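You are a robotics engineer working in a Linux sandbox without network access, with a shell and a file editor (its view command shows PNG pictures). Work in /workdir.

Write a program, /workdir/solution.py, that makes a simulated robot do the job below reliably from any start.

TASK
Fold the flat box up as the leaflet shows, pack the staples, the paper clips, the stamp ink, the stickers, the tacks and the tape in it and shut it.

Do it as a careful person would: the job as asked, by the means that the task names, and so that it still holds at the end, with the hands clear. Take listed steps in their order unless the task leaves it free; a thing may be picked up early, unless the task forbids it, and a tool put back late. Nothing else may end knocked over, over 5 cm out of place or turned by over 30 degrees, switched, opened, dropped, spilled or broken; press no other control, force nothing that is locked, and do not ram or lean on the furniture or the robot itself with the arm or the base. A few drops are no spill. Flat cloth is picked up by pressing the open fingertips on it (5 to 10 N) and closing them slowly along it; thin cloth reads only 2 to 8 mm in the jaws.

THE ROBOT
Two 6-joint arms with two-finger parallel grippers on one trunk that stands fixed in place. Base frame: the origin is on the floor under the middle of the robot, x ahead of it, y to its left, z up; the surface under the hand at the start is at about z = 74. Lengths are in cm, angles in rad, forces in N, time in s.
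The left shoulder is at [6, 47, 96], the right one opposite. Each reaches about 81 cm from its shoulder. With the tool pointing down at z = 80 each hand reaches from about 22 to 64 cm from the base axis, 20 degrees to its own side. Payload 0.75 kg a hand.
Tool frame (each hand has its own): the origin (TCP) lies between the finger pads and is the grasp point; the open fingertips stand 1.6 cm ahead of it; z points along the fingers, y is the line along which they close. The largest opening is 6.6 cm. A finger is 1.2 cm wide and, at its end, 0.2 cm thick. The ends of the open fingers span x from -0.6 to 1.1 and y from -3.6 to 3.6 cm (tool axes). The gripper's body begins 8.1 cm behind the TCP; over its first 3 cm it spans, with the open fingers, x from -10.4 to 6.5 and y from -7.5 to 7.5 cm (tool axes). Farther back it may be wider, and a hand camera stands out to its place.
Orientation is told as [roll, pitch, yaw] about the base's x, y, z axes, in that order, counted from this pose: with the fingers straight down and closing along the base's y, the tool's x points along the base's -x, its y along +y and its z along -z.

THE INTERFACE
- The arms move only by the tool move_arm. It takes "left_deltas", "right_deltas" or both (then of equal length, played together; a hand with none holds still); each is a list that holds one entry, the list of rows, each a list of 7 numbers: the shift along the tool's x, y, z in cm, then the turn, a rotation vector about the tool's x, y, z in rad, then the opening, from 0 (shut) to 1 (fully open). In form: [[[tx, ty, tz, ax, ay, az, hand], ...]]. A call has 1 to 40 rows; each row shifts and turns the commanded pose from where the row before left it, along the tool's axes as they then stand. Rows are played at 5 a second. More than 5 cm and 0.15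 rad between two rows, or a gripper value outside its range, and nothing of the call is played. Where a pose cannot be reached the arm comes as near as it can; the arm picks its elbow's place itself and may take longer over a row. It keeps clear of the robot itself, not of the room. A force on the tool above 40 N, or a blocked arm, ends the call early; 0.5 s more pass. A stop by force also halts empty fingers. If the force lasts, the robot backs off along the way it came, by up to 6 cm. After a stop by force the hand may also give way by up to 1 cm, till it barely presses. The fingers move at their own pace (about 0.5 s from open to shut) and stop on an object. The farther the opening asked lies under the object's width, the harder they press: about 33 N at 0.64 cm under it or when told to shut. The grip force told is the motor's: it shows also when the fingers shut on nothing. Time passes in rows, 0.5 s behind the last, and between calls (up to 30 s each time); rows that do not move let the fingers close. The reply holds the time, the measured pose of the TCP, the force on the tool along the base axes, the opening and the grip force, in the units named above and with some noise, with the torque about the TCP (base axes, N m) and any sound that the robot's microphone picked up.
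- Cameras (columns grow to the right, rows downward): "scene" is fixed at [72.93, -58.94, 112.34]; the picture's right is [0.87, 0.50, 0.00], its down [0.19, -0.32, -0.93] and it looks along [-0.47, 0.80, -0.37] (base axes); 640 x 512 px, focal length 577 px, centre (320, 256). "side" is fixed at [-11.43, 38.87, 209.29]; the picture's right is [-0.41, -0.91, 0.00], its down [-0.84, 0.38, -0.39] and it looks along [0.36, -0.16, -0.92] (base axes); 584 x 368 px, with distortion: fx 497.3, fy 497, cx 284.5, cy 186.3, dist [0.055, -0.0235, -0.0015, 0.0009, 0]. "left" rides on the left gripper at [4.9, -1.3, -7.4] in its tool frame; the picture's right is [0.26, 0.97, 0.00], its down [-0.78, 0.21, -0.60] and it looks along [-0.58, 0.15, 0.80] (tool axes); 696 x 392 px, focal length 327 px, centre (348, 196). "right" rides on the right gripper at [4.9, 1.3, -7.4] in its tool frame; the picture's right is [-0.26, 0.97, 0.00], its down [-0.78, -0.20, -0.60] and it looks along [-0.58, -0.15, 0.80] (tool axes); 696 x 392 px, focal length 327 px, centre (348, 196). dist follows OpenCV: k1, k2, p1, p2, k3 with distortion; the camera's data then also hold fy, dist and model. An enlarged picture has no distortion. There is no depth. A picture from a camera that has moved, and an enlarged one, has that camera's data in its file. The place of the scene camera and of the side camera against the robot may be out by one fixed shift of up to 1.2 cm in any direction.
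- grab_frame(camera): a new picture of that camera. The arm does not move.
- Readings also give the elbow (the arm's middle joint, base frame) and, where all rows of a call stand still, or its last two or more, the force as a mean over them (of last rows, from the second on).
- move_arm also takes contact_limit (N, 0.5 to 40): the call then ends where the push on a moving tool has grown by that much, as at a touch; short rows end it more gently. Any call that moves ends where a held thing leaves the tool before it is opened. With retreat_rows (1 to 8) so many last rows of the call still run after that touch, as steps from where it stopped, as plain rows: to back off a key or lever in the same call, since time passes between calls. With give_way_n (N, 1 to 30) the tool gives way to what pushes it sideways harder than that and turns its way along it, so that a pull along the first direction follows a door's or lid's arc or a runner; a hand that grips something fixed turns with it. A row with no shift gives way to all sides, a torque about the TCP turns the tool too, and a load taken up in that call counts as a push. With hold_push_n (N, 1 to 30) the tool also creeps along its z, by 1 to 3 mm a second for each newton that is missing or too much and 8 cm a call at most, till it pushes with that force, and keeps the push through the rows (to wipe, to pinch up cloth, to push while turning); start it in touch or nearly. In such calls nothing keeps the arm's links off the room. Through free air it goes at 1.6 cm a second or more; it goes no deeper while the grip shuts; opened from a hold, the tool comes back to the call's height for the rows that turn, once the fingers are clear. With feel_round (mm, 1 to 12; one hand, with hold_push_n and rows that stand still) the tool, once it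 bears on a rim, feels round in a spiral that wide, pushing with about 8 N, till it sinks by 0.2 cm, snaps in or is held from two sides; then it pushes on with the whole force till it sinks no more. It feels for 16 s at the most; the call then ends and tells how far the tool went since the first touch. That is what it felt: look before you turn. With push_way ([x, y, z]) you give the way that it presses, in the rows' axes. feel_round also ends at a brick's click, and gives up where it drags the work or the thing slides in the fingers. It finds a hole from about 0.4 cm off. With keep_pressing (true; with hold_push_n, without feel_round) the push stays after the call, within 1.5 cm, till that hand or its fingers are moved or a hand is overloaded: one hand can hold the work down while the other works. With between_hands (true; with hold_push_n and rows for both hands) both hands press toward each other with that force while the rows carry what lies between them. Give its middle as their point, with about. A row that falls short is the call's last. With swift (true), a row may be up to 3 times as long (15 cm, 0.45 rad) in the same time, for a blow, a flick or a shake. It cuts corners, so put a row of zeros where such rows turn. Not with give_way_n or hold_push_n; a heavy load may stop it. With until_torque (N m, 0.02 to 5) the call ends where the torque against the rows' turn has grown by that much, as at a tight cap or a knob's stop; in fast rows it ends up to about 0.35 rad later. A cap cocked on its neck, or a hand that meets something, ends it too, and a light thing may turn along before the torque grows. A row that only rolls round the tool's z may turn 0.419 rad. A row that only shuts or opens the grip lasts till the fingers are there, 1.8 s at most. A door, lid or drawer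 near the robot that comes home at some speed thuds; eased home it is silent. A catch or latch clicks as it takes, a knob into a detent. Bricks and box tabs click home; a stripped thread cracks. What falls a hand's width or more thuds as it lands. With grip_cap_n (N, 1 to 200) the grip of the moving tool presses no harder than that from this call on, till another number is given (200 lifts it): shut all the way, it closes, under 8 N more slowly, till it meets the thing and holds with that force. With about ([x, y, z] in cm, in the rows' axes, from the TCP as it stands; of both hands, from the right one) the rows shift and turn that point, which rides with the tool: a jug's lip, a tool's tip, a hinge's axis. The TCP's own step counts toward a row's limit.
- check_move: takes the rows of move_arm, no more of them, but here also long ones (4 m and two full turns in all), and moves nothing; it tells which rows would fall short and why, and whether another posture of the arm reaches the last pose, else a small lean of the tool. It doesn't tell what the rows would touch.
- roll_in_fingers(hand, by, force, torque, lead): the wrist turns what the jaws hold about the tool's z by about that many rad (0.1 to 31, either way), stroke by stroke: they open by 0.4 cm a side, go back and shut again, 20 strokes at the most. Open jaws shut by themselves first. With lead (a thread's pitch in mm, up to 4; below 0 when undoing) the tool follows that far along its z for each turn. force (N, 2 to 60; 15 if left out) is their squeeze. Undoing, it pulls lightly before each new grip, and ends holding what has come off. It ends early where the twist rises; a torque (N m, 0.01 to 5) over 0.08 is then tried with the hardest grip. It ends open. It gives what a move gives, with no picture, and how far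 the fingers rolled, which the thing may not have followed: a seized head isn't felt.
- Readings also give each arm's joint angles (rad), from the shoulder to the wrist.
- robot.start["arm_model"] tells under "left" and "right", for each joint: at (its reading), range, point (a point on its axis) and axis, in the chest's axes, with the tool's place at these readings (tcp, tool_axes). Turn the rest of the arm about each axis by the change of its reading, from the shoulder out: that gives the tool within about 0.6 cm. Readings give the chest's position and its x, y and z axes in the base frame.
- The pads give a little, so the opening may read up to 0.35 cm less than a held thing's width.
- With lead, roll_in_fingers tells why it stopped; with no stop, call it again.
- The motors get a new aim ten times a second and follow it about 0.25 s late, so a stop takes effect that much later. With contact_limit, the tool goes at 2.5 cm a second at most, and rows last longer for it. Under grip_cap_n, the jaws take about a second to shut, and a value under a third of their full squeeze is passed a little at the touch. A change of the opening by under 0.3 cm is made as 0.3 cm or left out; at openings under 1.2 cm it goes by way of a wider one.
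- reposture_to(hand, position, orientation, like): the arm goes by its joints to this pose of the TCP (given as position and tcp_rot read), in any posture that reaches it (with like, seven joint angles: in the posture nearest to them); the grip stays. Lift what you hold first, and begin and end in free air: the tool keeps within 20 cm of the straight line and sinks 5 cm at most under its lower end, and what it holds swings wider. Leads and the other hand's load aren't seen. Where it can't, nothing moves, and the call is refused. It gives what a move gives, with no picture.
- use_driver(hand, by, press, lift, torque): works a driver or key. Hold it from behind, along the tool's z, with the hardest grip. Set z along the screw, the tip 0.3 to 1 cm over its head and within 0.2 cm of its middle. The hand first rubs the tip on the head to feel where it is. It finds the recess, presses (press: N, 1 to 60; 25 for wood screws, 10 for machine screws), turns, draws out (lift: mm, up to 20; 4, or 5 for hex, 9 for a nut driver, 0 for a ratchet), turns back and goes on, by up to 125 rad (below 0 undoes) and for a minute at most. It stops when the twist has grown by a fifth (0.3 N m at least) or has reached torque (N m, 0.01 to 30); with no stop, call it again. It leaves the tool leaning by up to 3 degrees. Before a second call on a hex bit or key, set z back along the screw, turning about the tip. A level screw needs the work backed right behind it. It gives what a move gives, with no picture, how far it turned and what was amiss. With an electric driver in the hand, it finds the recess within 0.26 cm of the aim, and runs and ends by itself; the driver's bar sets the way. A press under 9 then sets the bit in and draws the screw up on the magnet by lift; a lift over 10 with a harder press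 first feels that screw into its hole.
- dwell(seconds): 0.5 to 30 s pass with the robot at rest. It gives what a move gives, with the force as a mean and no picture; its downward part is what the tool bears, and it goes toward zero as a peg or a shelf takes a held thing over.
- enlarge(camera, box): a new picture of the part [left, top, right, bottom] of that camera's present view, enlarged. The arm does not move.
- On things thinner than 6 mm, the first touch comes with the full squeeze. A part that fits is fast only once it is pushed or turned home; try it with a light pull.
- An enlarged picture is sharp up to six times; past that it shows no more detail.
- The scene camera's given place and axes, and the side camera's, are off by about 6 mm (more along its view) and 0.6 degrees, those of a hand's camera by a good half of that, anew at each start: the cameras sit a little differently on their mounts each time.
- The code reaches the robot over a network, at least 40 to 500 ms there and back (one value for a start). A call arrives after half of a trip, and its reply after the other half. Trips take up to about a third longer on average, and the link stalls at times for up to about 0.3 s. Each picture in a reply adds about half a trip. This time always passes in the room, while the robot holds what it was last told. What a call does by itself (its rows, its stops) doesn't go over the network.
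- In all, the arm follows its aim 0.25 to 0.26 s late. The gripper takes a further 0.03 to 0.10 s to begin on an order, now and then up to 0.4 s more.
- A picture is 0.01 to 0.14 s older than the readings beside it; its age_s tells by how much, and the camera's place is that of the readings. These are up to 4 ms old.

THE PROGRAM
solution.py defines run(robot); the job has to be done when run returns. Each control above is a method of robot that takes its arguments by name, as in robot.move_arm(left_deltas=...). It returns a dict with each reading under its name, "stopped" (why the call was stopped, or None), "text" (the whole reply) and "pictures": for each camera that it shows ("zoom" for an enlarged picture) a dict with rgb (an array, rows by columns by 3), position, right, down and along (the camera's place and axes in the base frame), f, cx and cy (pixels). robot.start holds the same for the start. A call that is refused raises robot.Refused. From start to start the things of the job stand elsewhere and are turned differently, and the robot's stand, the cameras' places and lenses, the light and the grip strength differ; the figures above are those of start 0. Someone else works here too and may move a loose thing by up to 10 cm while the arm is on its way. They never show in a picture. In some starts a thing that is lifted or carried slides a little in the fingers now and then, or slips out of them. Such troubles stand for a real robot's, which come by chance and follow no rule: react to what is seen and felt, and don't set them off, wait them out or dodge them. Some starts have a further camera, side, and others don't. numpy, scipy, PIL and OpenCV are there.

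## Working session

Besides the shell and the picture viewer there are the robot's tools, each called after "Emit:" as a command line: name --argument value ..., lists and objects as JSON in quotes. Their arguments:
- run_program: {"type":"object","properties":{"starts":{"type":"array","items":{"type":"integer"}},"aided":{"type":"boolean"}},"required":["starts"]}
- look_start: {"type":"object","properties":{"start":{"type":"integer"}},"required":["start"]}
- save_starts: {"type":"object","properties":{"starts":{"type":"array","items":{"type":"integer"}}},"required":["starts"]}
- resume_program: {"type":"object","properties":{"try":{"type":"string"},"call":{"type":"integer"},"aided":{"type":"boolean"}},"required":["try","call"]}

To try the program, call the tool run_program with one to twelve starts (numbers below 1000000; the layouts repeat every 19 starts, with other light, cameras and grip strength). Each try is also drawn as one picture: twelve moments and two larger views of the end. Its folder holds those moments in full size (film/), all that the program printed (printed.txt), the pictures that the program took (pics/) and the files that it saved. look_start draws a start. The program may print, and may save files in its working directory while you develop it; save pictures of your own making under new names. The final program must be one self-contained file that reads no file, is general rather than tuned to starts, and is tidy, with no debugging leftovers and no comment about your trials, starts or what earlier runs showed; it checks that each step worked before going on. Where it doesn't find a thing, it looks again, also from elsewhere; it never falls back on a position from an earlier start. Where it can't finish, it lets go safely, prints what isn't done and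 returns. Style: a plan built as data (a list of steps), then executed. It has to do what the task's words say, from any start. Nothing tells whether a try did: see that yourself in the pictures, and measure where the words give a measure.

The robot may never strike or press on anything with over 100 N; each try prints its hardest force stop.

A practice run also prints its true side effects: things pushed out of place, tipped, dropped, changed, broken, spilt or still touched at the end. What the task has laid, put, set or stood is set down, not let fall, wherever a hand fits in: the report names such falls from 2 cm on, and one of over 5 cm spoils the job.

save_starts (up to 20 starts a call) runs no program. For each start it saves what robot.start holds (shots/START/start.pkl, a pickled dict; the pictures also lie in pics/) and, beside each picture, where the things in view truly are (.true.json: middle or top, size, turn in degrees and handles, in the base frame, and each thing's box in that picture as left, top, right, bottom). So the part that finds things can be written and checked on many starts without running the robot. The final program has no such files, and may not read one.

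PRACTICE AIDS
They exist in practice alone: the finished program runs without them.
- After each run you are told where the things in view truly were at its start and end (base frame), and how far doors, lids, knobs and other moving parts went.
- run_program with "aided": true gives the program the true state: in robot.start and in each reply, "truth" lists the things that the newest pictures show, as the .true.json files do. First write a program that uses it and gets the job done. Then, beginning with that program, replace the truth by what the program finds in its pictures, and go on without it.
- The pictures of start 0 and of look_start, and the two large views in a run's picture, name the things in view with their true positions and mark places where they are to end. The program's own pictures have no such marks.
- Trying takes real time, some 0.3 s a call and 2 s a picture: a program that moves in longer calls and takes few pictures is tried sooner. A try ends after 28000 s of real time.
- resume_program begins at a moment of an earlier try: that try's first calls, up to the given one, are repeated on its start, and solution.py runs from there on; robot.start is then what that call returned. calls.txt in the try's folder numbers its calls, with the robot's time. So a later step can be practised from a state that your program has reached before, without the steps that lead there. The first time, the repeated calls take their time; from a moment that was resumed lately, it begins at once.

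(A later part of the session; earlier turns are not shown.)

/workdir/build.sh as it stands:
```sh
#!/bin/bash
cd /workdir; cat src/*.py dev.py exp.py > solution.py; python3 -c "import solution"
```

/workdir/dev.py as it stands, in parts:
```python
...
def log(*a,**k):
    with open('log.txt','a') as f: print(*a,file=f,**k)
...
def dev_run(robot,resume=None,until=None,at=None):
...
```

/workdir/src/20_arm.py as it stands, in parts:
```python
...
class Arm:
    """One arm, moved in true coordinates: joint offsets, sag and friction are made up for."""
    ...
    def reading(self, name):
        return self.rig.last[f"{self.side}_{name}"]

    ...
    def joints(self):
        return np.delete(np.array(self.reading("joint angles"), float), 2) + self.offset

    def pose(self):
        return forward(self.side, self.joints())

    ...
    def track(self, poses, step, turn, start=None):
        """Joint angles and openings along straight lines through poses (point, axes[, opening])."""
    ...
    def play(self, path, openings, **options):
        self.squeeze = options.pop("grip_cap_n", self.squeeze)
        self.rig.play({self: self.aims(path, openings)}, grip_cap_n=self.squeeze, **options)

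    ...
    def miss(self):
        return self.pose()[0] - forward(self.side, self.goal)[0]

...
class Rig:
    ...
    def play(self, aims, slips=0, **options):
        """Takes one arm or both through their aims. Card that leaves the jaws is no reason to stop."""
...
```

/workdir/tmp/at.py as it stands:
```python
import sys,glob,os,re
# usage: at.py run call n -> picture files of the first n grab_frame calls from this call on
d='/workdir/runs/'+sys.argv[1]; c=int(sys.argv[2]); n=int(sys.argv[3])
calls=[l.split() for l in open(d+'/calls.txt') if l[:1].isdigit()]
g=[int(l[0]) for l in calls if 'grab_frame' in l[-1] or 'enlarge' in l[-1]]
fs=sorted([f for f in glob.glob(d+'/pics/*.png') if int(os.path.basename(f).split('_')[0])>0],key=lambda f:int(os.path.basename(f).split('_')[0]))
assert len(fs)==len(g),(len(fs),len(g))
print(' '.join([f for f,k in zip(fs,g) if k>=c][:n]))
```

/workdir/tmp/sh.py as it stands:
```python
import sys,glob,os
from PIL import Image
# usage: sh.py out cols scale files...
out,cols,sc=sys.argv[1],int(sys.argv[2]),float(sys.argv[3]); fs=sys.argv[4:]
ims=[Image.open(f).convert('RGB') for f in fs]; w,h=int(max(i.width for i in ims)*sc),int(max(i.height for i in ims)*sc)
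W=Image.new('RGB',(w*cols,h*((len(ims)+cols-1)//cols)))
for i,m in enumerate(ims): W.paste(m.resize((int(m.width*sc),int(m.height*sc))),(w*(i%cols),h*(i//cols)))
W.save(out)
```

```bash
cd /workdir && cat src/70_goods.py; grep -n "pack\|TROUBLE\|<<" runs/121_start51/log.txt | cut -c1-260 | sed -n 3,40p
```

```text
# ---------------------------------------------------------------- the goods

# Length, width and height; the span of hues; the place in the box.
GOODS = {
    "staples": ((5.0, 2.8, 1.8), (115, 170), (5.6, -2.9)),
    "paper clips": ((5.4, 3.6, 2.0), (205, 236), (-5.4, -2.5)),
    "stamp ink": ((5.6, 2.6, 2.6), (245, 285), (0.0, 3.3)),
    "stickers": ((4.0, 4.0, 1.8), (42, 60), (5.8, 2.6)),
    "tacks": ((4.2, 3.2, 2.0), (-20, 14), (-5.9, 3.0)),
    "tape": ((4.2, 4.2, 1.8), (33, 42), (0.2, -2.2)),
}
LIKE_CARD = ("stickers", "tape")


class Good:
    """One of the goods as it was seen: the middle of its foot, its yaw, and its size as it lies."""

    sure = False  # Whether the whole of it was in sight.

    def __init__(self, name, place, yaw, size):
        self.name, self.place, self.yaw, self.size = name, np.array(place, float), yaw, np.array(size)

    def corners(self):
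        turns = np.arange(0, 360, 22.5)
        plan = np.c_[cos(turns), sin(turns)] if self.name == "tape" else np.array([(1, 1), (-1, 1), (-1, -1), (1, -1)])
        return self.place + np.array([(*corner, z) for corner in plan / 2 for z in (0, 1)]) * self.size @ rot(Z, self.yaw).T

    def clearance(self, points):
        local = np.abs((points - self.place) @ rot(Z, self.yaw)) - self.size * [0.5, 0.5, 1]
        return local.max(-1)

    def turned_from(self, other):
        alike = 90 if self.size[0] == self.size[1] else 180
        return 0.0 if self.name == "tape" else (self.yaw - other.yaw + alike / 2) % alike - alike / 2

    def differs(self, other):
        return abs(self.turned_from(other)) > 12 or np.linalg.norm(self.place - other.place) > 1.0 or self.size[2] != other.size[2]

    def move_with(self, taking, putting):
        turn = putting[1] @ taking[1].T
        self.place = putting[0] + turn @ (self.place - taking[0])
        self.yaw += np.degrees(turn_of(turn)[2])

    def inside(self, box):
        """Whether it lies in the box, clear of where the lid's wings and flap will come."""
        return bool(np.all(np.abs((self.corners() - box.origin) @ box.axes) < [9.4, 7.6, 5.0]))


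def floor_at(room, box, point):
    local = (point - box.origin) @ box.axes
    return TABLE + (TRAY_FLOOR if room.off_tray(point) < 0 else CARD if abs(local[0]) < 10 and -9 < local[1] < 31 else 0)


def paint_of(box, view, name, spare):
    """The pixels that have the colour of one of the goods, washed out by glare or not; and the hues of the strong ones."""
    low, high = GOODS[name][1]
    hue, strength, value = cv2.split(cv2.cvtColor(view.colour, cv2.COLOR_RGB2HSV))
    hue, strong = (hue + 40) % 360 - 40, (strength > 0.32) & (value > 0.17)
    if name in LIKE_CARD:
        card = cv2.dilate(view.cover(box.panels()), np.ones((7, 7), np.uint8)) > 0
        if np.any(card & strong):
            strong &= ~card | (strength > np.median(strength[card & strong]) + 0.09) & (value > 0.5)
        painted = strong & (hue > low - spare) & (hue < high + spare) | (value > 1.0) & (strength > 0.08) & (hue > low - 15) & (hue < high + 5)
    else:
        painted = (hue > low) & (hue < high) & (strong | (strength > 0.15) & (strength * value > 0.115))
    return cv2.morphologyEx(np.uint8(painted), cv2.MORPH_OPEN, np.ones((2, 2), np.uint8)), np.where(strong, hue, np.nan)


def patches(box, view, name):
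    """The outlines of the patches that may be one of the goods, each with the painted pixels; a neighbour of a like colour is parted off."""
    (low, high), found = GOODS[name][1], {}
    for spare, bridge in ((5, 0.7), (5, 0.1), (0, 0.7))[:3 if name in LIKE_CARD else 1]:
        painted, hue = paint_of(box, view, name, spare)
        reach = int(bridge * view.focal / (view.point[2] - TABLE)) * 2 + 1
        count, labels = cv2.connectedComponents(cv2.dilate(painted, cv2.getStructuringElement(cv2.MORPH_ELLIPSE, (reach, reach))))
        for label in range(1, count):
            rows, columns = np.nonzero((labels == label) & (painted > 0))
            hues = hue[rows, columns][~np.isnan(hue[rows, columns])]
            if len(hues) < 0.3 * len(rows) or low < np.median(hues) < high:
                outline = cv2.convexHull(np.int32(np.c_[columns, rows]))
                found.setdefault(tuple(np.array(cv2.boundingRect(outline)) // 3), (outline, painted))
    return found.values()


def spot_good(room, box, view, name):
    """One of the goods as a hand's picture shows it; None where it does not show."""
    size, found = GOODS[name][0], []
    for outline, painted in patches(box, view, name):
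        ground = view.on_plane(outline[:, 0], TABLE + 1.4)
        middle = (ground.min(0) + ground.max(0)) / 2
        if room.support(middle) > -10 and room.clearance(middle, False) > 0 and 4 < cv2.contourArea(np.float32(ground[:, :2])) < 60:
            good, fit = fit_good(view, name, size, outline, [*middle[:2], floor_at(room, box, middle)])
            centre = good.place + np.array([[(x, y, size[2]) for x, y in product((-0.6, 0, 0.6), repeat=2)]])
            if fit > 0.5 and (name not in LIKE_CARD or (name == "tape") == (view.read_at(painted, centre).mean() < 0.2)):
                around = np.r_[good.corners() + 0.1 * (good.corners() - good.place), ground]
                whole = np.all(np.abs(view.project(around) - view.centre) < view.size / 2 - 2) and view.arm.unhidden(view.joints + view.arm.offset, around).all()
                good.sure = bool(whole and fit > (0.84 if good.size[2] == size[2] else 0.9))
                good.fit=fit #dev
                found.append((fit, good))
    return max(found, key=lambda item: item[0])[1] if found else None


def fit_good(view, name, size, outline, place):
    """Lays a thing's shape over an outline in a picture: upright if that fits, else on the face that fits best."""
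    outline = np.float32(outline)

    def overlap(pose, lying):
        shape = cv2.convexHull(np.float32(view.project(Good(name, [*pose[:2], place[2]], pose[2], lying).corners())))
        common = cv2.intersectConvexConvex(shape, outline)[0]
        return common / (cv2.contourArea(shape) + cv2.contourArea(outline) - common)

    faces = [size] if name == "tape" else [size, (size[0], size[2], size[1]), (size[1], size[2], size[0])]
    fits = [(*climb(lambda pose: overlap(pose, lying), [*place[:2], yaw], [0.5, 0.5, 15], 0.1), lying)
            for lying in faces for yaw in (0, 45, 90, 135)]
    pose, fit, lying = max(fits, key=lambda item: item[1] + 0.06 * (item[2] is size))
    return Good(name, [*pose[:2], place[2]], pose[2], lying), fit


def grasp(place, yaw, lean, opening):
    """The pose that holds a thing standing at a place, leaning along it."""
    axes = rot(Z, yaw) @ rot(Y, lean) @ DOWN
    return (*by_tip(place + Z * (0.5 + 0.7 * abs(sin(lean))) + 0.4 * abs(sin(lean)) * axes[:, 2] * [1, 1, 0], axes), opening)


def takings(rig, arm, good, others, leans, turns=(0, 180)):
    """The ways in which an arm can take a thing, the best first: (worth, pose, turn, lean, width)."""
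    found = []
    for turn, lean in product(range(0, 360, 45) if good.name == "tape" else turns, leans):
        width = good.size[1 if turn % 180 == 0 else 0]
        for spare in (2.4, 1.4):
            pose = grasp(good.place, good.yaw + turn, lean, min(width + spare, SPAN))
            hand = hull(pose)
            free = min([other.clearance(hand).min() for other in others] + [rig.room.clearance(hand, False).min(), 1])
            reach = leeway(arm.side, *pose[:2])
            if free > -0.3 and reach > 0 and arm.posture_for([backed(pose, 6), pose]) is not None:
                found.append((min(reach, 3) + 4 * free + spare - abs(lean) / 12 - width + good.size[1] - arm.effort([pose]) / 2, pose, turn, lean, width))
    return sorted(found, key=lambda item: -item[0])


def free_slot(box, good, others):
    """The place in the box nearest to a thing's own at which it and the fingers are clear of what is in there."""
    wanted, half = np.array(GOODS[good.name][2]), good.size[:2] / 2
    around = np.array(list(product((-1, -0.5, 0, 0.5, 1), repeat=2)))
    outline = np.r_[np.c_[around * (half + 0.1), np.ones(25)], [(0, k * (half[1] + 0.9), 1) for k in (1, -1)]]
    slots = [slot for slot in wanted + np.array(list(product(np.arange(-12, 12.1, 0.5), np.arange(-7, 7.1, 0.5))))
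             if np.all(np.abs(slot - [0, 0.2]) + half < [8.4, 5.2])]
    slots.sort(key=lambda slot: np.linalg.norm(slot - wanted))
    return box.at(*next((slot for slot in slots if all(other.clearance(box.at(outline + [*slot, 0])).min() > 0 for other in others)), wanted), CARD)


def packing(rig, box, good, others):
    """The poses in which the left hand takes a thing and sets it in the box, and its width; None if it is out of reach."""
    slot = free_slot(box, good, others)
    square = good.size[0] == good.size[1]
    found = []
    for worth, pose, _, lean, width in takings(rig, rig.left, good, others, (0, 10, -10, 20, -20), range(0, 360, 90 if square else 180))[:24]:
        for turn in (0, 180):
            putting = grasp(slot, box.yaw + turn, lean, width)
            found.append((worth - rig.left.effort(from_above([putting], box.above)), pose, putting, width))
    worth, *best = max(found, key=lambda item: item[0], default=[-np.inf])
    return best if worth > -np.inf else None


def handing(rig, box, good, others):
    """The poses in which the right hand brings a thing within the left one's reach, and its width."""
    room = rig.room
    spots = np.array([(x, y, TABLE) for x in np.arange(20, 50, 1.5) for y in np.arange(-16, 26, 1.5)])
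    off = room.off_tray(spots)
    spots[off < 0, 2] += TRAY_FLOOR
    off = off if len(others) == len(GOODS) - 1 else np.maximum(off, 0)
    edges = box.edges()[0]
    free = np.minimum.reduce([np.abs(off) - 3.6, room.support(spots) - 1, np.linalg.norm(spots[:, None, :2] - edges[:, :2], axis=2).min(1) - 7,
                              np.abs((spots - box.origin) @ box.axes)[:, :2].max(1) - 15, *[other.clearance(spots) - 4 for other in others]])
    spots, free = spots[free > 0], free[free > 0]

    def margin(side, yaw, lean):
        pose = grasp(np.zeros(3), yaw, lean, SPAN)
        return np.minimum(leeway(side, spots + pose[0], pose[1]), room.clearance(spots[:, None] + hull(pose), False).min(1))

    found = []
    for worth, pose, turn, lean, width in takings(rig, rig.right, good, others, (0, 15, -15, 30, -30, 45, -45), (0, 90, 180, 270)):
        for yaw in range(0, 360, 45):
            left = np.max([margin("left", yaw - turn + k, tilt) - abs(tilt) / 15 for k in (0, 180) for tilt in (0, 20, -20)], 0)
            least = np.minimum(left, margin("right", yaw, lean))
            score = worth + 2 * np.minimum(least, 3) + np.minimum(free, 1.5) - 20 * (least < 0.3)
            if len(spots):
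                found.append((score.max(), pose, grasp(spots[score.argmax()], yaw, lean, width), width))
    for _, pose, putting, width in sorted(found, key=lambda item: -item[0]):
        if rig.right.posture_for(from_above([putting], TABLE + 8)) is not None:
            return pose, putting, width
    raise Trouble("neither hand can bring the thing to the box")


def take(arm, pose, width):
    arm.move(backed(pose, 3.5))
    arm.settle()
    arm.move(pose, step=1.0)
    arm.grip(0, grip_cap_n=20)
    if abs(arm.reading("opening") + 0.1 - width) > 0.45:
        arm.grip(pose[2])
        raise Trouble("the thing is not between the fingers as it was seen")
    arm.carrying = True
    arm.rise(pose[0][2] + 3)


def put(arm, pose, width, floor):
    arm.begin([pose], None, floor)
    arm.move((pose[0] + 4 * Z, pose[1]))
    arm.move((pose[0] + Z, pose[1]), step=0.6, contact_limit=22)
    if arm.reading("opening") < width - 0.8:
        raise Trouble("the thing has slipped out of the fingers")
    arm.settle()
    arm.move(pose[:2], step=0.4)
    arm.carrying = False
    arm.grip(width + 0.9)
    arm.move(backed(pose[:2], 4))


96:#668 pack staples/1 37.9,18.9,5 good=[38.   1.7 74. ] 90  e=[ 0. -0.] 1 [ 0.97S ] [ 0.51 ] 
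97:#692 pack staples/2 37.9,18.9,5 good=[43.7 16.5 74.3] 5  e=[-0.2 -0. ] 1  @692 ..[ 0.92S ] 
98:#699 pack paper clips/0 37.8,19.2,5 good=[ 62.2 -11.7  74.4] 71  e=[-0.1  0. ] 0 [ 0.88S ] [ 0.97S ] 
99:#726 pack paper clips/1 37.8,19.2,5 good=[38.2  1.8 74. ] 88  e=[0.1 0. ] 0 [ 0.98S ] [ 0.98S ] 
100:#747 pack paper clips/2 37.8,19.2,5 good=[33.  16.3 74.3] 6  e=[0.2 0.1] 1  @747 ..
101:#751 pack stamp ink/0 37.8,19.1,5 good=[ 52.3 -18.   74.4] 77  e=[-0.1  0.2] -0 [ 0.89S ] <<#773 right hand out of reach, : row 1 (row 1: the arm can't take that pose from this posture; short by 0.0 cm and 0.052 rad)>> 
102:  !! TROUBLE the right hand was stopped on its way
104:#780 pack stamp ink/1 37.8,19.1,5 good=[37.9  2.1 74. ] 90  e=[0.  0.1] 0 [ 0.97S ] [ 0.97S ] 
105:#804 pack stamp ink/2 37.8,19.1,5 good=[38.  22.5 74.3] 4  e=[0.3 0.2] -0  @804 ..
106:#808 pack stickers/0 37.8,19.1,4 good=[54.5 -9.6 74.4] 163  e=[-0.2  0. ] -90 [ 0.90S ] [ None ] [ None ] [ None ] [ None ] [ None ] [ 0.95 ] [ 0.91S ] 
107:#850 pack stickers/1 37.8,19.1,4 good=[38.  2. 74.] 45  e=[ 0.1 -0. ] 0 [ 0.97S ] [ None ] [ None ] [ None ] [ None ] [ None ] [ None ] [ 0.96S ] 
108:#888 pack stickers/2 37.8,19.1,4 good=[43.4 22.2 74.3] 4  e=[0.2 0.2] -0  @888 ..
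109:#892 pack tacks/0 37.9,19.1,5 good=[ 45.1 -16.8  74.4] 81  e=[ 0.2 -0.7] 1 [ 0.90S ] [ 0.92S ] 
110:#919 pack tacks/1 37.9,19.1,5 good=[37.8 -0.1 74. ] 135  e=[ 0.1 -0. ] 0 [ 0.98 ] 
111:  !! TROUBLE the thing is not between the fingers as it was seen
113:#935 pack tacks/2 37.9,19.1,5 good=[32.5 -4.5 74. ] 139  e=[ 0.1 -0. ] 4 [ 0.97S ] [ 0.96S ] 
114:#962 pack tacks/3 37.9,19.1,5 good=[31.9 21.6 74.3] 4  e=[0.3 0.1] -0  @962 ..
115:#966 pack tape/0 37.8,19.1,5 good=[47.4 -7.6 74.4] 54  e=[0.2 0.1] -18 [ 0.91S ] [ 0.95S ] 
116:#988 pack tape/1 37.8,19.1,5 good=[38.3  0.6 74. ] 176  e=[0.2 0.4] 24 [ 0.96S ] [ 0.93S ] 
117:#1012 pack tape/2 37.8,19.1,5 good=[38.2 16.7 74.3] 11  e=[0.3 0.1] -15  @1012 ...
```

```bash
cd /workdir && grep -c "None" runs/121_*/log.txt runs/119_*/log.txt | grep -v ":0" ; grep -h "None \] \[ None" runs/121_*/log.txt runs/119_*/log.txt | cut -c1-200; python3 tmp/sh.py tmp/a.png 3 0.7 $(python3 tmp/at.py 121_start51 809 17 | tr ' ' '\n' | sed -n '2,7p;10,15p')
```

```text
runs/121_start15/log.txt:2
runs/121_start17/log.txt:3
runs/121_start20/log.txt:2
runs/121_start30/log.txt:1
runs/121_start41/log.txt:1
runs/121_start51/log.txt:3
runs/119_start10/log.txt:4
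runs/119_start12/log.txt:1
runs/119_start22/log.txt:5
runs/119_start26/log.txt:1
runs/119_start32/log.txt:3
runs/119_start37/log.txt:9
runs/119_start4/log.txt:1
runs/119_start5/log.txt:1
runs/119_start6/log.txt:2
runs/119_start8/log.txt:1
#708 lid flap/3 36.0,19.8,2 err=0.2,0.3,0.5 FLAP=66(67)  @708 ..[ None ] [ None ] [ 0.82 ] [ 0.67 ] [ 0.97S ] 
#749 pack stickers/0 37.4,18.5,3 good=[38.6 -6.3 74.4] 161  e=[ 0.1 -0.1] -1 [ 0.93S ] [ None ] [ None ] [ None ] [ None ] [ None ] [ None ] [ 0.96S ] 
#808 pack stickers/0 37.8,19.1,4 good=[54.5 -9.6 74.4] 163  e=[-0.2  0. ] -90 [ 0.90S ] [ None ] [ None ] [ None ] [ None ] [ None ] [ 0.95 ] [ 0.91S ] 
#850 pack stickers/1 37.8,19.1,4 good=[38.  2. 74.] 45  e=[ 0.1 -0. ] 0 [ 0.97S ] [ None ] [ None ] [ None ] [ None ] [ None ] [ None ] [ 0.96S ] 
#637 pack staples/0 35.7,17.4,6 good=[54.  -7.4 74.4] 137  e=[0.5 0.3] -1 [ 0.98S ] [ None ] [ None ] [ None ] [ None ] [ 0.57 ] [ 0.95S ] 
#833 pack stickers/0 38.3,18.0,2 err=0.3,0.2,-0.1 good=[ 40.1 -21.8  74.4] 144  e=[0.5 0.3] -90 [ 0.95S ] [ None ] [ None ] [ None ] [ None ] [ None ] [ 0.85 ] [ 0.96S ] 
#676 pack paper clips/0 37.7,20.6,3 err=0.6,0.1,0.4 LFE=49(90) good=[ 66.  -10.3  74.4] 118  e=[0.6 0.2] 0 [ None ] [ None ] [ None ] [ 0.93S ] 
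#688 pack paper clips/1 37.7,20.6,3 err=0.6,0.1,0.2 good=[ 65.9 -10.4  74.4] 118  e=[0.6 0.1] 0 [ None ] [ None ] [ None ] [ 0.90S ] 
#701 pack paper clips/2 37.7,20.6,3 err=0.6,0.1,0.2 good=[ 66.  -10.3  74.4] 118  e=[0.7 0.2] 0 [ None ] [ None ] [ None ] [ 0.93S ] 
#714 pack paper clips/3 37.7,20.6,3 err=0.6,0.1,0.2 good=[ 65.9 -10.3  74.4] 118  e=[0.6 0.2] 0 [ None ] [ None ] [ None ] [ 0.91S ] 
#727 pack paper clips/4 37.7,20.6,3 err=0.6,0.1,0.2 good=[ 65.9 -10.4  74.4] 118  e=[0.5 0.1] 0 [ None ] [ None ] [ None ] [ 0.90S ] 
#740 pack paper clips/5 37.7,20.6,3 err=0.6,0.1,0.2 good=[ 65.9 -10.3  74.4] 118  e=[0.6 0.2] 0 [ None ] [ None ] [ None ] [ 0.91S ] 
#753 pack paper clips/6 37.7,20.6,3 err=0.6,0.1,0.2 good=[ 65.9 -10.4  74.4] 118  e=[0.6 0.1] 0 [ None ] [ None ] [ None ] [ 0.91S ] 
#766 pack paper clips/7 37.7,20.6,3 err=0.6,0.1,0.2 good=[ 65.9 -10.3  74.4] 118  e=[0.6 0.2] 0 [ None ] [ None ] [ None ] [ 0.92S ] 
#668 pack staples/0 37.4,40.4,3 err=0.3,0.2,-0.2 good=[45.7 -8.3 74.4] 158  e=[0.3 0.2] 0 [ 0.95S ] [ None ] [ None ] [ None ] [ 0.56 ] [ 0.91S ] 
#984 pack tacks/2 36.8,20.6,-0 err=0.3,-0.2,-0.0 good=[30.4 24.  74.3] 178  e=[0.2 0. ] -1  @984 .[ None ] [ None ] [ None ] [ 0.95S ] 
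```

View /workdir/tmp/a.png

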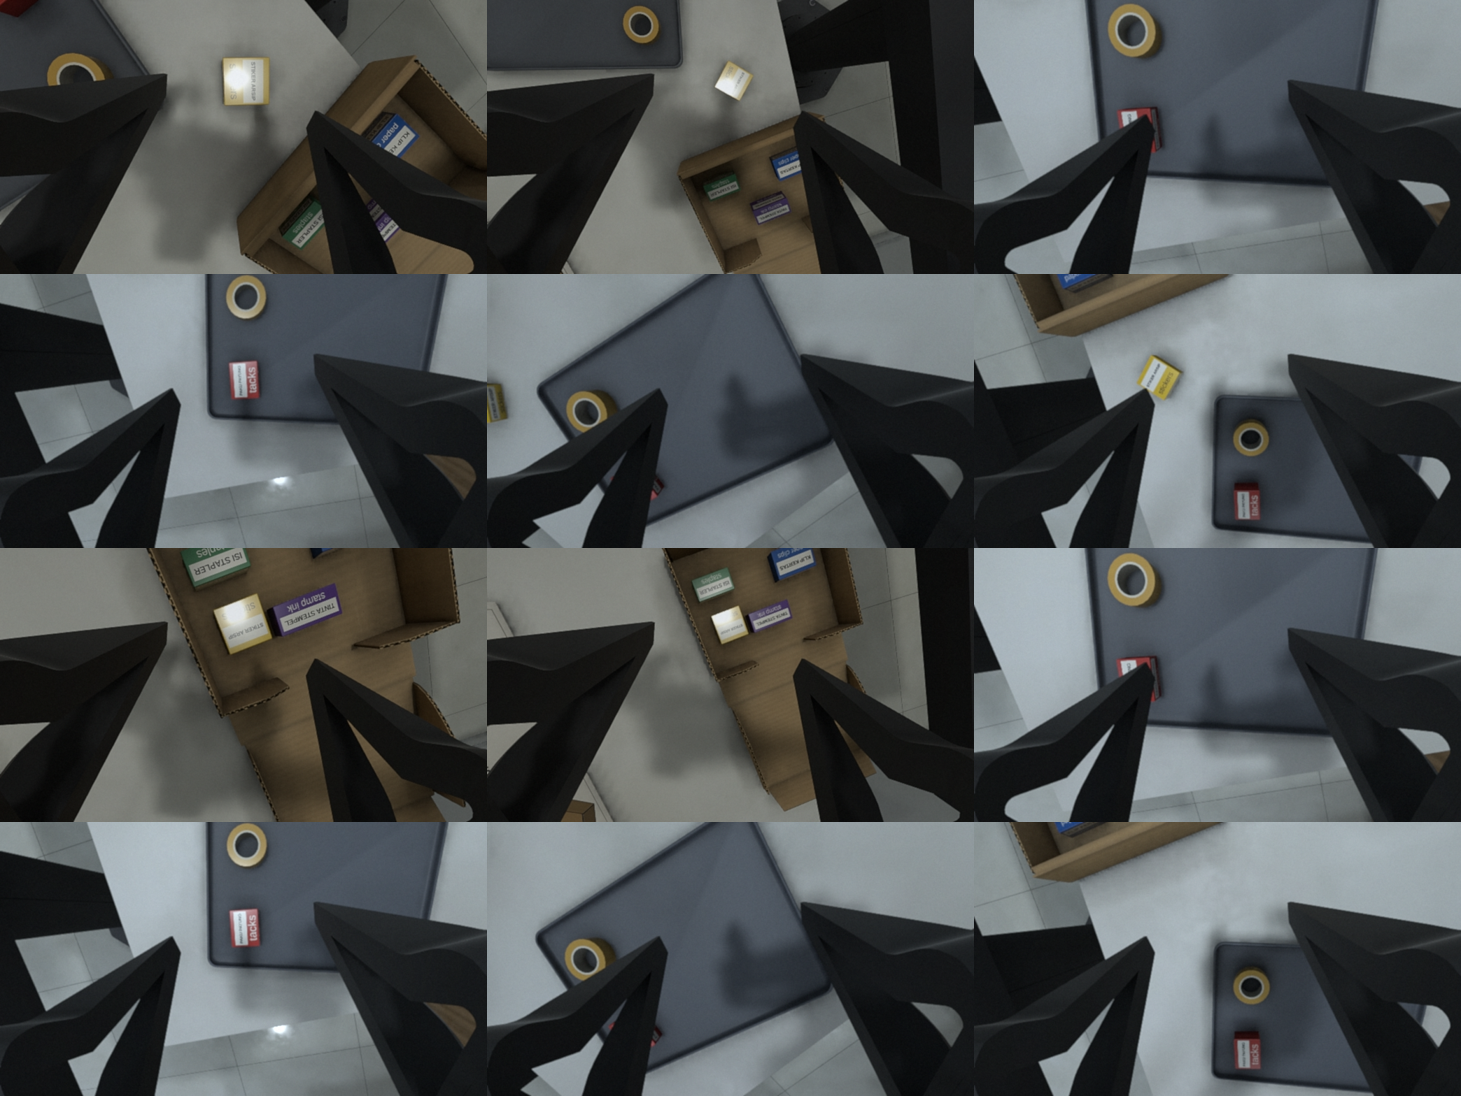

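```bash
cd /workdir && grep -n -B1 -A1 "passed its limit" runs/121_start17/log.txt | cut -c1-420; grep -B3 -A3 "TROUBLE" runs/121_start15/log.txt | cut -c1-330; sed -n 92,112p runs/121_start17/calls.txt | tr '\n' ';'
```

```text
15-  slide [27.06 29.1  -5.97] -> [30.31 28.1  -7.97] margin -0.7 -> 2.4
16:<<#100 stopped in row 4 (left hand): the force on the tool passed its limit at 40 N >> {drift left [-0.28  0.4  -0.27]} .
17-#105 right side/0 28.3,27.8,-6 RS=0(0) 
18-  slide [28.34 27.83 -6.39] -> [30.09 26.83 -5.39] margin 0.6 -> 2.4
19:<<#109 stopped in row 2 (left hand): the force on the tool passed its limit at 40 N >> {drift left [-0.11  0.11 -0.2 ]} .
20-#114 right side/0 28.6,27.7,-6 RS=0(0) | dz 0.1 o=6.6 F=13 a=0 h=-0.1 | shut o=5.8 F=13 a=0 h=-0.2 18 25 21 | tilt None o=4.2 F=20 a=10 h=-0.7 16 | back o=6.4 F=16 a=10 h=-0.9
--
23-  slide [27.35 28.03 -6.33] -> [30.1  27.03 -5.33] margin -0.4 -> 2.4
24:<<#140 stopped in row 3 (left hand): the force on the tool passed its limit at 40 N >> {drift left [-0.31  0.17 -0.09]} ..
25-#147 right side/1 28.3,27.2,-7 RS=11(10) 
26-  slide [28.33 27.16 -6.63] -> [30.08 27.16 -5.63] margin 0.6 -> 2.4
27:<<#151 stopped in row 2 (left hand): the force on the tool passed its limit at 40 N >> {drift left [-0.41  0.1  -0.22]} ..
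28-#158 right side/1 28.8,27.0,-7 RS=10(10) | dz 0.1 o=6.5 F=15 a=10 h=-0.1 | shut o=5.7 F=15 a=10 h=0.0 16 14 26 | tilt 53 o=4.9 F=25 a=61 h=-0.6 15 | back o=6.5 F=15 a=31 h=-0.7
   over -7.0,3.8 F=0,5 o=3.5  WT=82 FW=90 IW=28 
   beside -7.2,4.7 F=-2,-1 o=3.3  WT=88 <<#420 stopped in row 4 (right hand): the held thing left the tool>> {left read-aim [-0.43 -0.2  -0.09] F [0.6, 0.1, 2.9]} {right read-aim [ 0.4  -0.46 -0.61] F [-0.3, -1.4, 1.1]} 
   pinched -8.4,0.7 F=-4,8 o=2.5 db=-0.3,-1.1,0 IW=70 WT=92 <<#428 right hand out of reach, : row 9 (row 9: the arm can't take that pose from this posture; short by 2.2 cm and 0.087 rad)>> 
  !! TROUBLE the right hand was stopped on its way
{drift right [ 0.37 -0.41  0.16]} {drift left [-0.32  0.01 -0.12]} ..
#439 roll inner wall/1 38.6,22.0,-1 err=0.2,0.3,0.3 FW=89(90) WT=63(70) IW=26(109) LFE=35(90) 
  slide [38.55 22.01 -1.09] -> [39.05 22.01 -1.09] margin 1.5 -> 2.0
92 130.9 s move_arm;93 131.9 s move_arm;94 133.2 s move_arm;95 137.4 s move_arm;96 137.4 s grab_frame;97 141.5 s move_arm;98 142.7 s move_arm;99 143.9 s move_arm;100 145.2 s move_arm;101 145.9 s move_arm;102 147.1 s move_arm;103 149.6 s move_arm;104 150.4 s reposture_to;105 150.5 s grab_frame;106 153.9 s move_arm;107 155.1 s move_arm;108 156.3 s move_arm;109 157.4 s move_arm;110 158.1 s move_arm;111 159.3 s move_arm;112 161.8 s move_arm;
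```

```bash
cd /workdir && for d in runs/121_*; do echo "$(basename $d) $(grep -o '^#[0-9]* [a-z ]*/[0-9]*' $d/log.txt | sed 's/^#[0-9]* //' | awk -F/ '{m[$1]=$2; if(!($1 in o)){o[$1]=++n; k[n]=$1}} END{for(i=1;i<=n;i++) printf "%s ", m[k[i]]}') slides $(grep -c slide $d/log.txt) drift $(grep -o 'drift [a-z]* \[[^]]*\]' $d/log.txt | tr '\n' ' ' | cut -c1-200)"; done; grep -o '^#[0-9]* [a-z ]*/0' runs/121_start16/log.txt | sed 's/^#[0-9]* //' | uniq | tr '\n' ','
```

```text
121_start15 1 1 1 1 3 4 1 1 1 1 1 1 1 2 0 0 3 2 1 2 1 2 1 1 1  slides 7 drift drift right [ 0.37 -0.41  0.16] drift left [-0.32  0.01 -0.12] 
121_start16 1 1 1 1 3 3 1 1 1 1 1 1 1 1 0 0 3 2 2 2 1 1 1 1 1  slides 6 drift 
121_start17 1 1 1 1 4 4 1 2 2 1 1 1 1 1 0 0 3 2 1 2 1 1 1 1 1  slides 13 drift drift left [-0.28  0.4  -0.27] drift left [-0.11  0.11 -0.2 ] drift left [-0.31  0.17 -0.09] drift left [-0.41  0.1  -0.22] drift right [ 0.09 -0.15 -0.27] drift right [-0.23  0.1  -0.06] drift left [
121_start20 1 1 1 1 4 3 1 1 1 2 1 1 1 1 0 0 2 2 1 2 1 2 2 1 1  slides 3 drift drift left [-0.23  0.1  -0.33] drift right [-0.42  0.11 -0.19] 
121_start30 1 1 1 1 4 5 1 2 1 2 1 1 1 1 0 0 2 2 2 2 2 1 2 1 1  slides 4 drift drift left [-0.27 -0.06 -0.48] 
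121_start40 1 1 1 1 3 3 1 1 2 1 1 1 1 1 0 0 2 2 2 2 2 2 2 1 1  slides 5 drift drift left [-0.19 -0.22 -0.14] drift right [ 0.09  0.06 -0.17] 
121_start41 1 1 1 1 4 3 1 2 1 1 1 1 1 1 0 0 3 2 2 2 2 2 2 1 1  slides 7 drift drift left [-0.02  0.11 -0.22] drift right [-0.11  0.09 -0.21] 
121_start45 1 1 1 1 3 3 1 1 2 2 1 1 1 1 0 0 2 2 2 2 2 2 2 3  slides 9 drift 
121_start51 1 1 1 1 3 3 1 2 2 1 1 1 1 1 0 0 3 2 2 2 2 3 2 1 1  slides 5 drift drift right [ 0.19 -1.63 -3.52] 
121_start56 1 1 1 1 5 2  slides 2 drift 
find flat box/0,find leaflet and/0,feel how high/0,feel how far/0,right side/0,left side/0,left front ear/0,left back ear/0,right back ear/0,right front ear/0,inner wall/0,front wall/0,crease top of/0,roll inner wall/0,left lid wing/0,right lid wing/0,lid flap/0,pack staples/0,pack paper clips/0,pack stamp ink/0,pack stickers/0,pack tacks/0,pack tape/0,left lid wing/0,right lid wing/0,stand back wall/0,shut lid/0,
```

```bash
cd /workdir && grep -o "@[0-9]*" runs/121_start17/log.txt | head -6 | tr '\n' ' '; cat > exp.py <<'EOF'
_move=Arm.move
def vmove(self,*poses,**k):
    if k.get('turn')==0.05:
        path,op=self.track(poses,0.5,0.02)
        log('\nq',self.goal,'F',self.reading('contact_force'),'pose',self.pose()[0], 'y axis',self.pose()[1][:,1])
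        for q,o in zip(path,op):
            self.play([q],[o]); log('  miss',self.miss(),'dq',(self.joints()-self.goal)*100,'F',self.reading('contact_force'),self.reading('torque'))
        raise SystemExit
    _move(self,*poses,**k)
def run(robot):
    Arm.move=vmove
    dev_run(robot,resume=('121_start17',94))
EOF
./build.sh
```

```text
@0 @34 @44 @76 @93 @226 
```

Emit:
resume_program --try "121_start17" --call 94 --aided true

```text
start 17: the program ran to its end; ended at 153 s after 16 calls; force stops 0; side effects: none; picture: runs/127_start17/film.png
truly, at the start (base frame, cm): flat box middle [27.4, 29.0, 74.1], turned -6.0 degrees; staples middle [47.7, -10.3, 75.3], turned 97.0 degrees; flat box inside top [27.4, 29.2, 74.3], turned -6.0 degrees; paper clips middle [47.1, -1.5, 75.4], turned 90.0 degrees; stamp ink middle [39.9, -10.8, 75.7], turned 96.0 degrees; stickers middle [39.3, -2.1, 75.3], turned 92.0 degrees; tacks middle [32.1, -11.4, 75.4], turned 99.0 degrees; tape middle [31.5, -2.6, 75.3], turned 91.0 degrees; flat box right side middle [40.1, 27.7, 74.1], turned to 0.0 degrees (shut 90.0, open 0.0); flat box right front ear middle [38.9, 16.5, 74.1], turned to -0.0 degrees (shut 90.0, open 0.0); grey goods tray middle [39.6, -6.5, 74.6], turned 94.0 degrees; flat box front wall middle [26.2, 17.8, 74.1], turned to -0.0 degrees (shut 90.0, open 0.0); flat box leaflet middle [59.5, 31.0, 87.3], turned -93.0 degrees; flat box wall top middle [25.9, 14.8, 74.1], turned to -0.0 degrees (shut 90.0, open 0.0); flat box inner wall middle [25.6, 11.9, 74.1], turned to -0.0 degrees (shut 90.0, open 0.0); flat box right back ear middle [41.3, 38.9, 74.1], turned to 0.0 degrees (shut 90.0, open 0.0)
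truly, at the end (base frame, cm): flat box middle [27.5, 29.0, 74.1], turned -6.0 degrees; staples middle [47.7, -10.3, 75.3], turned 97.0 degrees; flat box inside top [27.5, 29.2, 74.3], turned -6.0 degrees; paper clips middle [47.1, -1.5, 75.4], turned 90.0 degrees; stamp ink middle [39.9, -10.8, 75.7], turned 96.0 degrees; stickers middle [39.3, -2.1, 75.3], turned 92.0 degrees; tacks middle [32.1, -11.4, 75.4], turned 99.0 degrees; tape middle [31.5, -2.6, 75.3], turned 91.0 degrees; flat box back wall middle [28.6, 40.3, 74.1], turned to -0.0 degrees (shut 90.0, open 0.0); flat box right side middle [40.2, 27.7, 74.2], turned to 0.0 degrees (shut 90.0, open 0.0); flat box right back ear middle [41.4, 38.9, 74.2], turned to 0.0 degrees (shut 90.0, open 0.0); flat box front wall middle [26.3, 17.7, 74.2], turned to 0.0 degrees (shut 90.0, open 0.0); flat box left side middle [14.7, 30.3, 74.2], turned to 0.0 degrees (shut 90.0, open 0.0); flat box left back ear middle [15.9, 41.5, 74.2], turned to 0.0 degrees (shut 90.0, open 0.0); flat box lid middle [29.8, 51.0, 74.1], turned to 0.0 degrees (shut 90.0, open 0.0); flat box right front ear middle [39.0, 16.5, 74.2], turned to 0.0 degrees (shut 90.0, open 0.0)
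truly, parts that move: flat box right side turns from 90 (shut) to 0 (open) degrees: 0 at the start, 0 to 0 on the way, 0 at the end; flat box right front ear turns from 90 (shut) to 0 (open) degrees: -0 at the start, -0 to -0 on the way, 0 at the end; flat box front wall turns from 90 (shut) to 0 (open) degrees: -0 at the start, -0 to -0 on the way, 0 at the end; flat box wall top turns from 90 (shut) to 0 (open) degrees: -0 at the start, -0 to -0 on the way, -0 at the end; flat box inner wall turns from 90 (shut) to 0 (open) degrees: -0 at the start, -0 to -0 on the way, -0 at the end; flat box right back ear turns from 90 (shut) to 0 (open) degrees: 0 at the start, 0 to 0 on the way, 0 at the end; flat box back wall turns from 90 (shut) to 0 (open) degrees: -0 at the start, -0.1 to -0 on the way, -0 at the end; flat box left side turns from 90 (shut) to 0 (open) degrees: 0 at the start, 0 to 0 on the way, 0 at the end
```

```bash
cd /workdir; cut -c1-200 runs/127_start17/log.txt
```

```text
 @94 .
#97 right side/0 27.0,29.1,-6 RS=0(0) 
  slide [27.02 29.12 -6.01] -> [30.27 28.12 -8.01] margin -0.7 -> 2.5

q [ 0.55  0.25  2.48  0.    0.41 -1.12] F [0.0, -0.2, 2.5] pose [26.88 33.95 79.21] y axis [ 0.99 -0.12 -0.02]
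  miss [-0.45  0.28  3.15] dq [  0.02 -11.94  -0.5   -0.03  14.81  -0.49] F [-0.7, 0.7, 0.5] [-0.01, -0.01, 0.0]
  miss [-0.5   0.35  3.07] dq [ -0.07 -11.51  -0.38  -0.03  14.56  -0.08] F [-0.2, 1.0, -0.1] [0.0, 0.0, 0.03]
  miss [-0.43  0.33  3.09] dq [ -0.13 -11.28  -0.56  -0.03  14.41  -0.24] F [-2.2, 1.5, -0.3] [-0.04, -0.02, 0.05]
  miss [-0.47  0.33  3.09] dq [ -0.46 -11.36  -0.12   0.97  13.65  -1.18] F [-1.5, 1.6, -0.3] [-0.02, -0.03, 0.0]
  miss [-0.56  0.3   3.1 ] dq [ -0.17 -11.24  -0.07   0.97  13.68  -0.99] F [-0.3, 1.5, 0.4] [-0.04, 0.0, 0.01]
  miss [-0.56  0.31  3.15] dq [ -0.22 -11.36   0.01   0.97  13.62  -1.84] F [-2.0, 1.1, 0.2] [-0.01, -0.06, 0.03]
  miss [-0.51  0.23  3.13] dq [ -0.19 -11.09  -0.2    1.17  13.45  -1.6 ] F [-1.8, 0.7, 0.4] [-0.03, -0.02, 0.0]
  miss [-0.63  0.29  3.05] dq [ -0.18 -10.83   0.02   1.17  13.37  -1.6 ] F [-1.8, 0.4, 0.2] [0.04, -0.01, 0.01]
  miss [-0.59  0.28  3.03] dq [  0.1  -10.68   0.07   0.27  12.98  -1.11] F [-2.1, 1.2, 1.0] [0.0, 0.0, -0.01]
  miss [-0.48  0.25  3.06] dq [ -0.05 -10.44  -0.37   0.27  13.18  -0.96] F [-1.0, 0.2, 0.6] [0.01, -0.05, -0.01]
t 152.8
```

```bash
cd /workdir && cat exp.py && cat build.sh && wc -l src/*.py dev.py && ls runs | tail -20
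```

```text
_move=Arm.move
def vmove(self,*poses,**k):
    if k.get('turn')==0.05:
        path,op=self.track(poses,0.5,0.02)
        log('\nq',self.goal,'F',self.reading('contact_force'),'pose',self.pose()[0], 'y axis',self.pose()[1][:,1])
        for q,o in zip(path,op):
            self.play([q],[o]); log('  miss',self.miss(),'dq',(self.joints()-self.goal)*100,'F',self.reading('contact_force'),self.reading('torque'))
        raise SystemExit
    _move(self,*poses,**k)
def run(robot):
    Arm.move=vmove
    dev_run(robot,resume=('121_start17',94))
#!/bin/bash
cd /workdir; cat src/*.py dev.py exp.py > solution.py; python3 -c "import solution"
   189 src/10_geometry.py
    46 src/15_room.py
   300 src/20_arm.py
    81 src/30_view.py
   111 src/40_blank.py
   143 src/45_matching.py
   169 src/50_looking.py
   300 src/60_folding.py
   218 src/70_goods.py
   163 src/75_placing.py
   577 src/80_steps.py
    72 src/90_run.py
   112 dev.py
  2481 total
119_start5
119_start6
119_start8
120_start21
121_start15
121_start16
121_start17
121_start20
121_start30
121_start40
121_start41
121_start45
121_start51
121_start56
122_start56
123_start45
124_start45
125_start45
126_start45
127_start17
```

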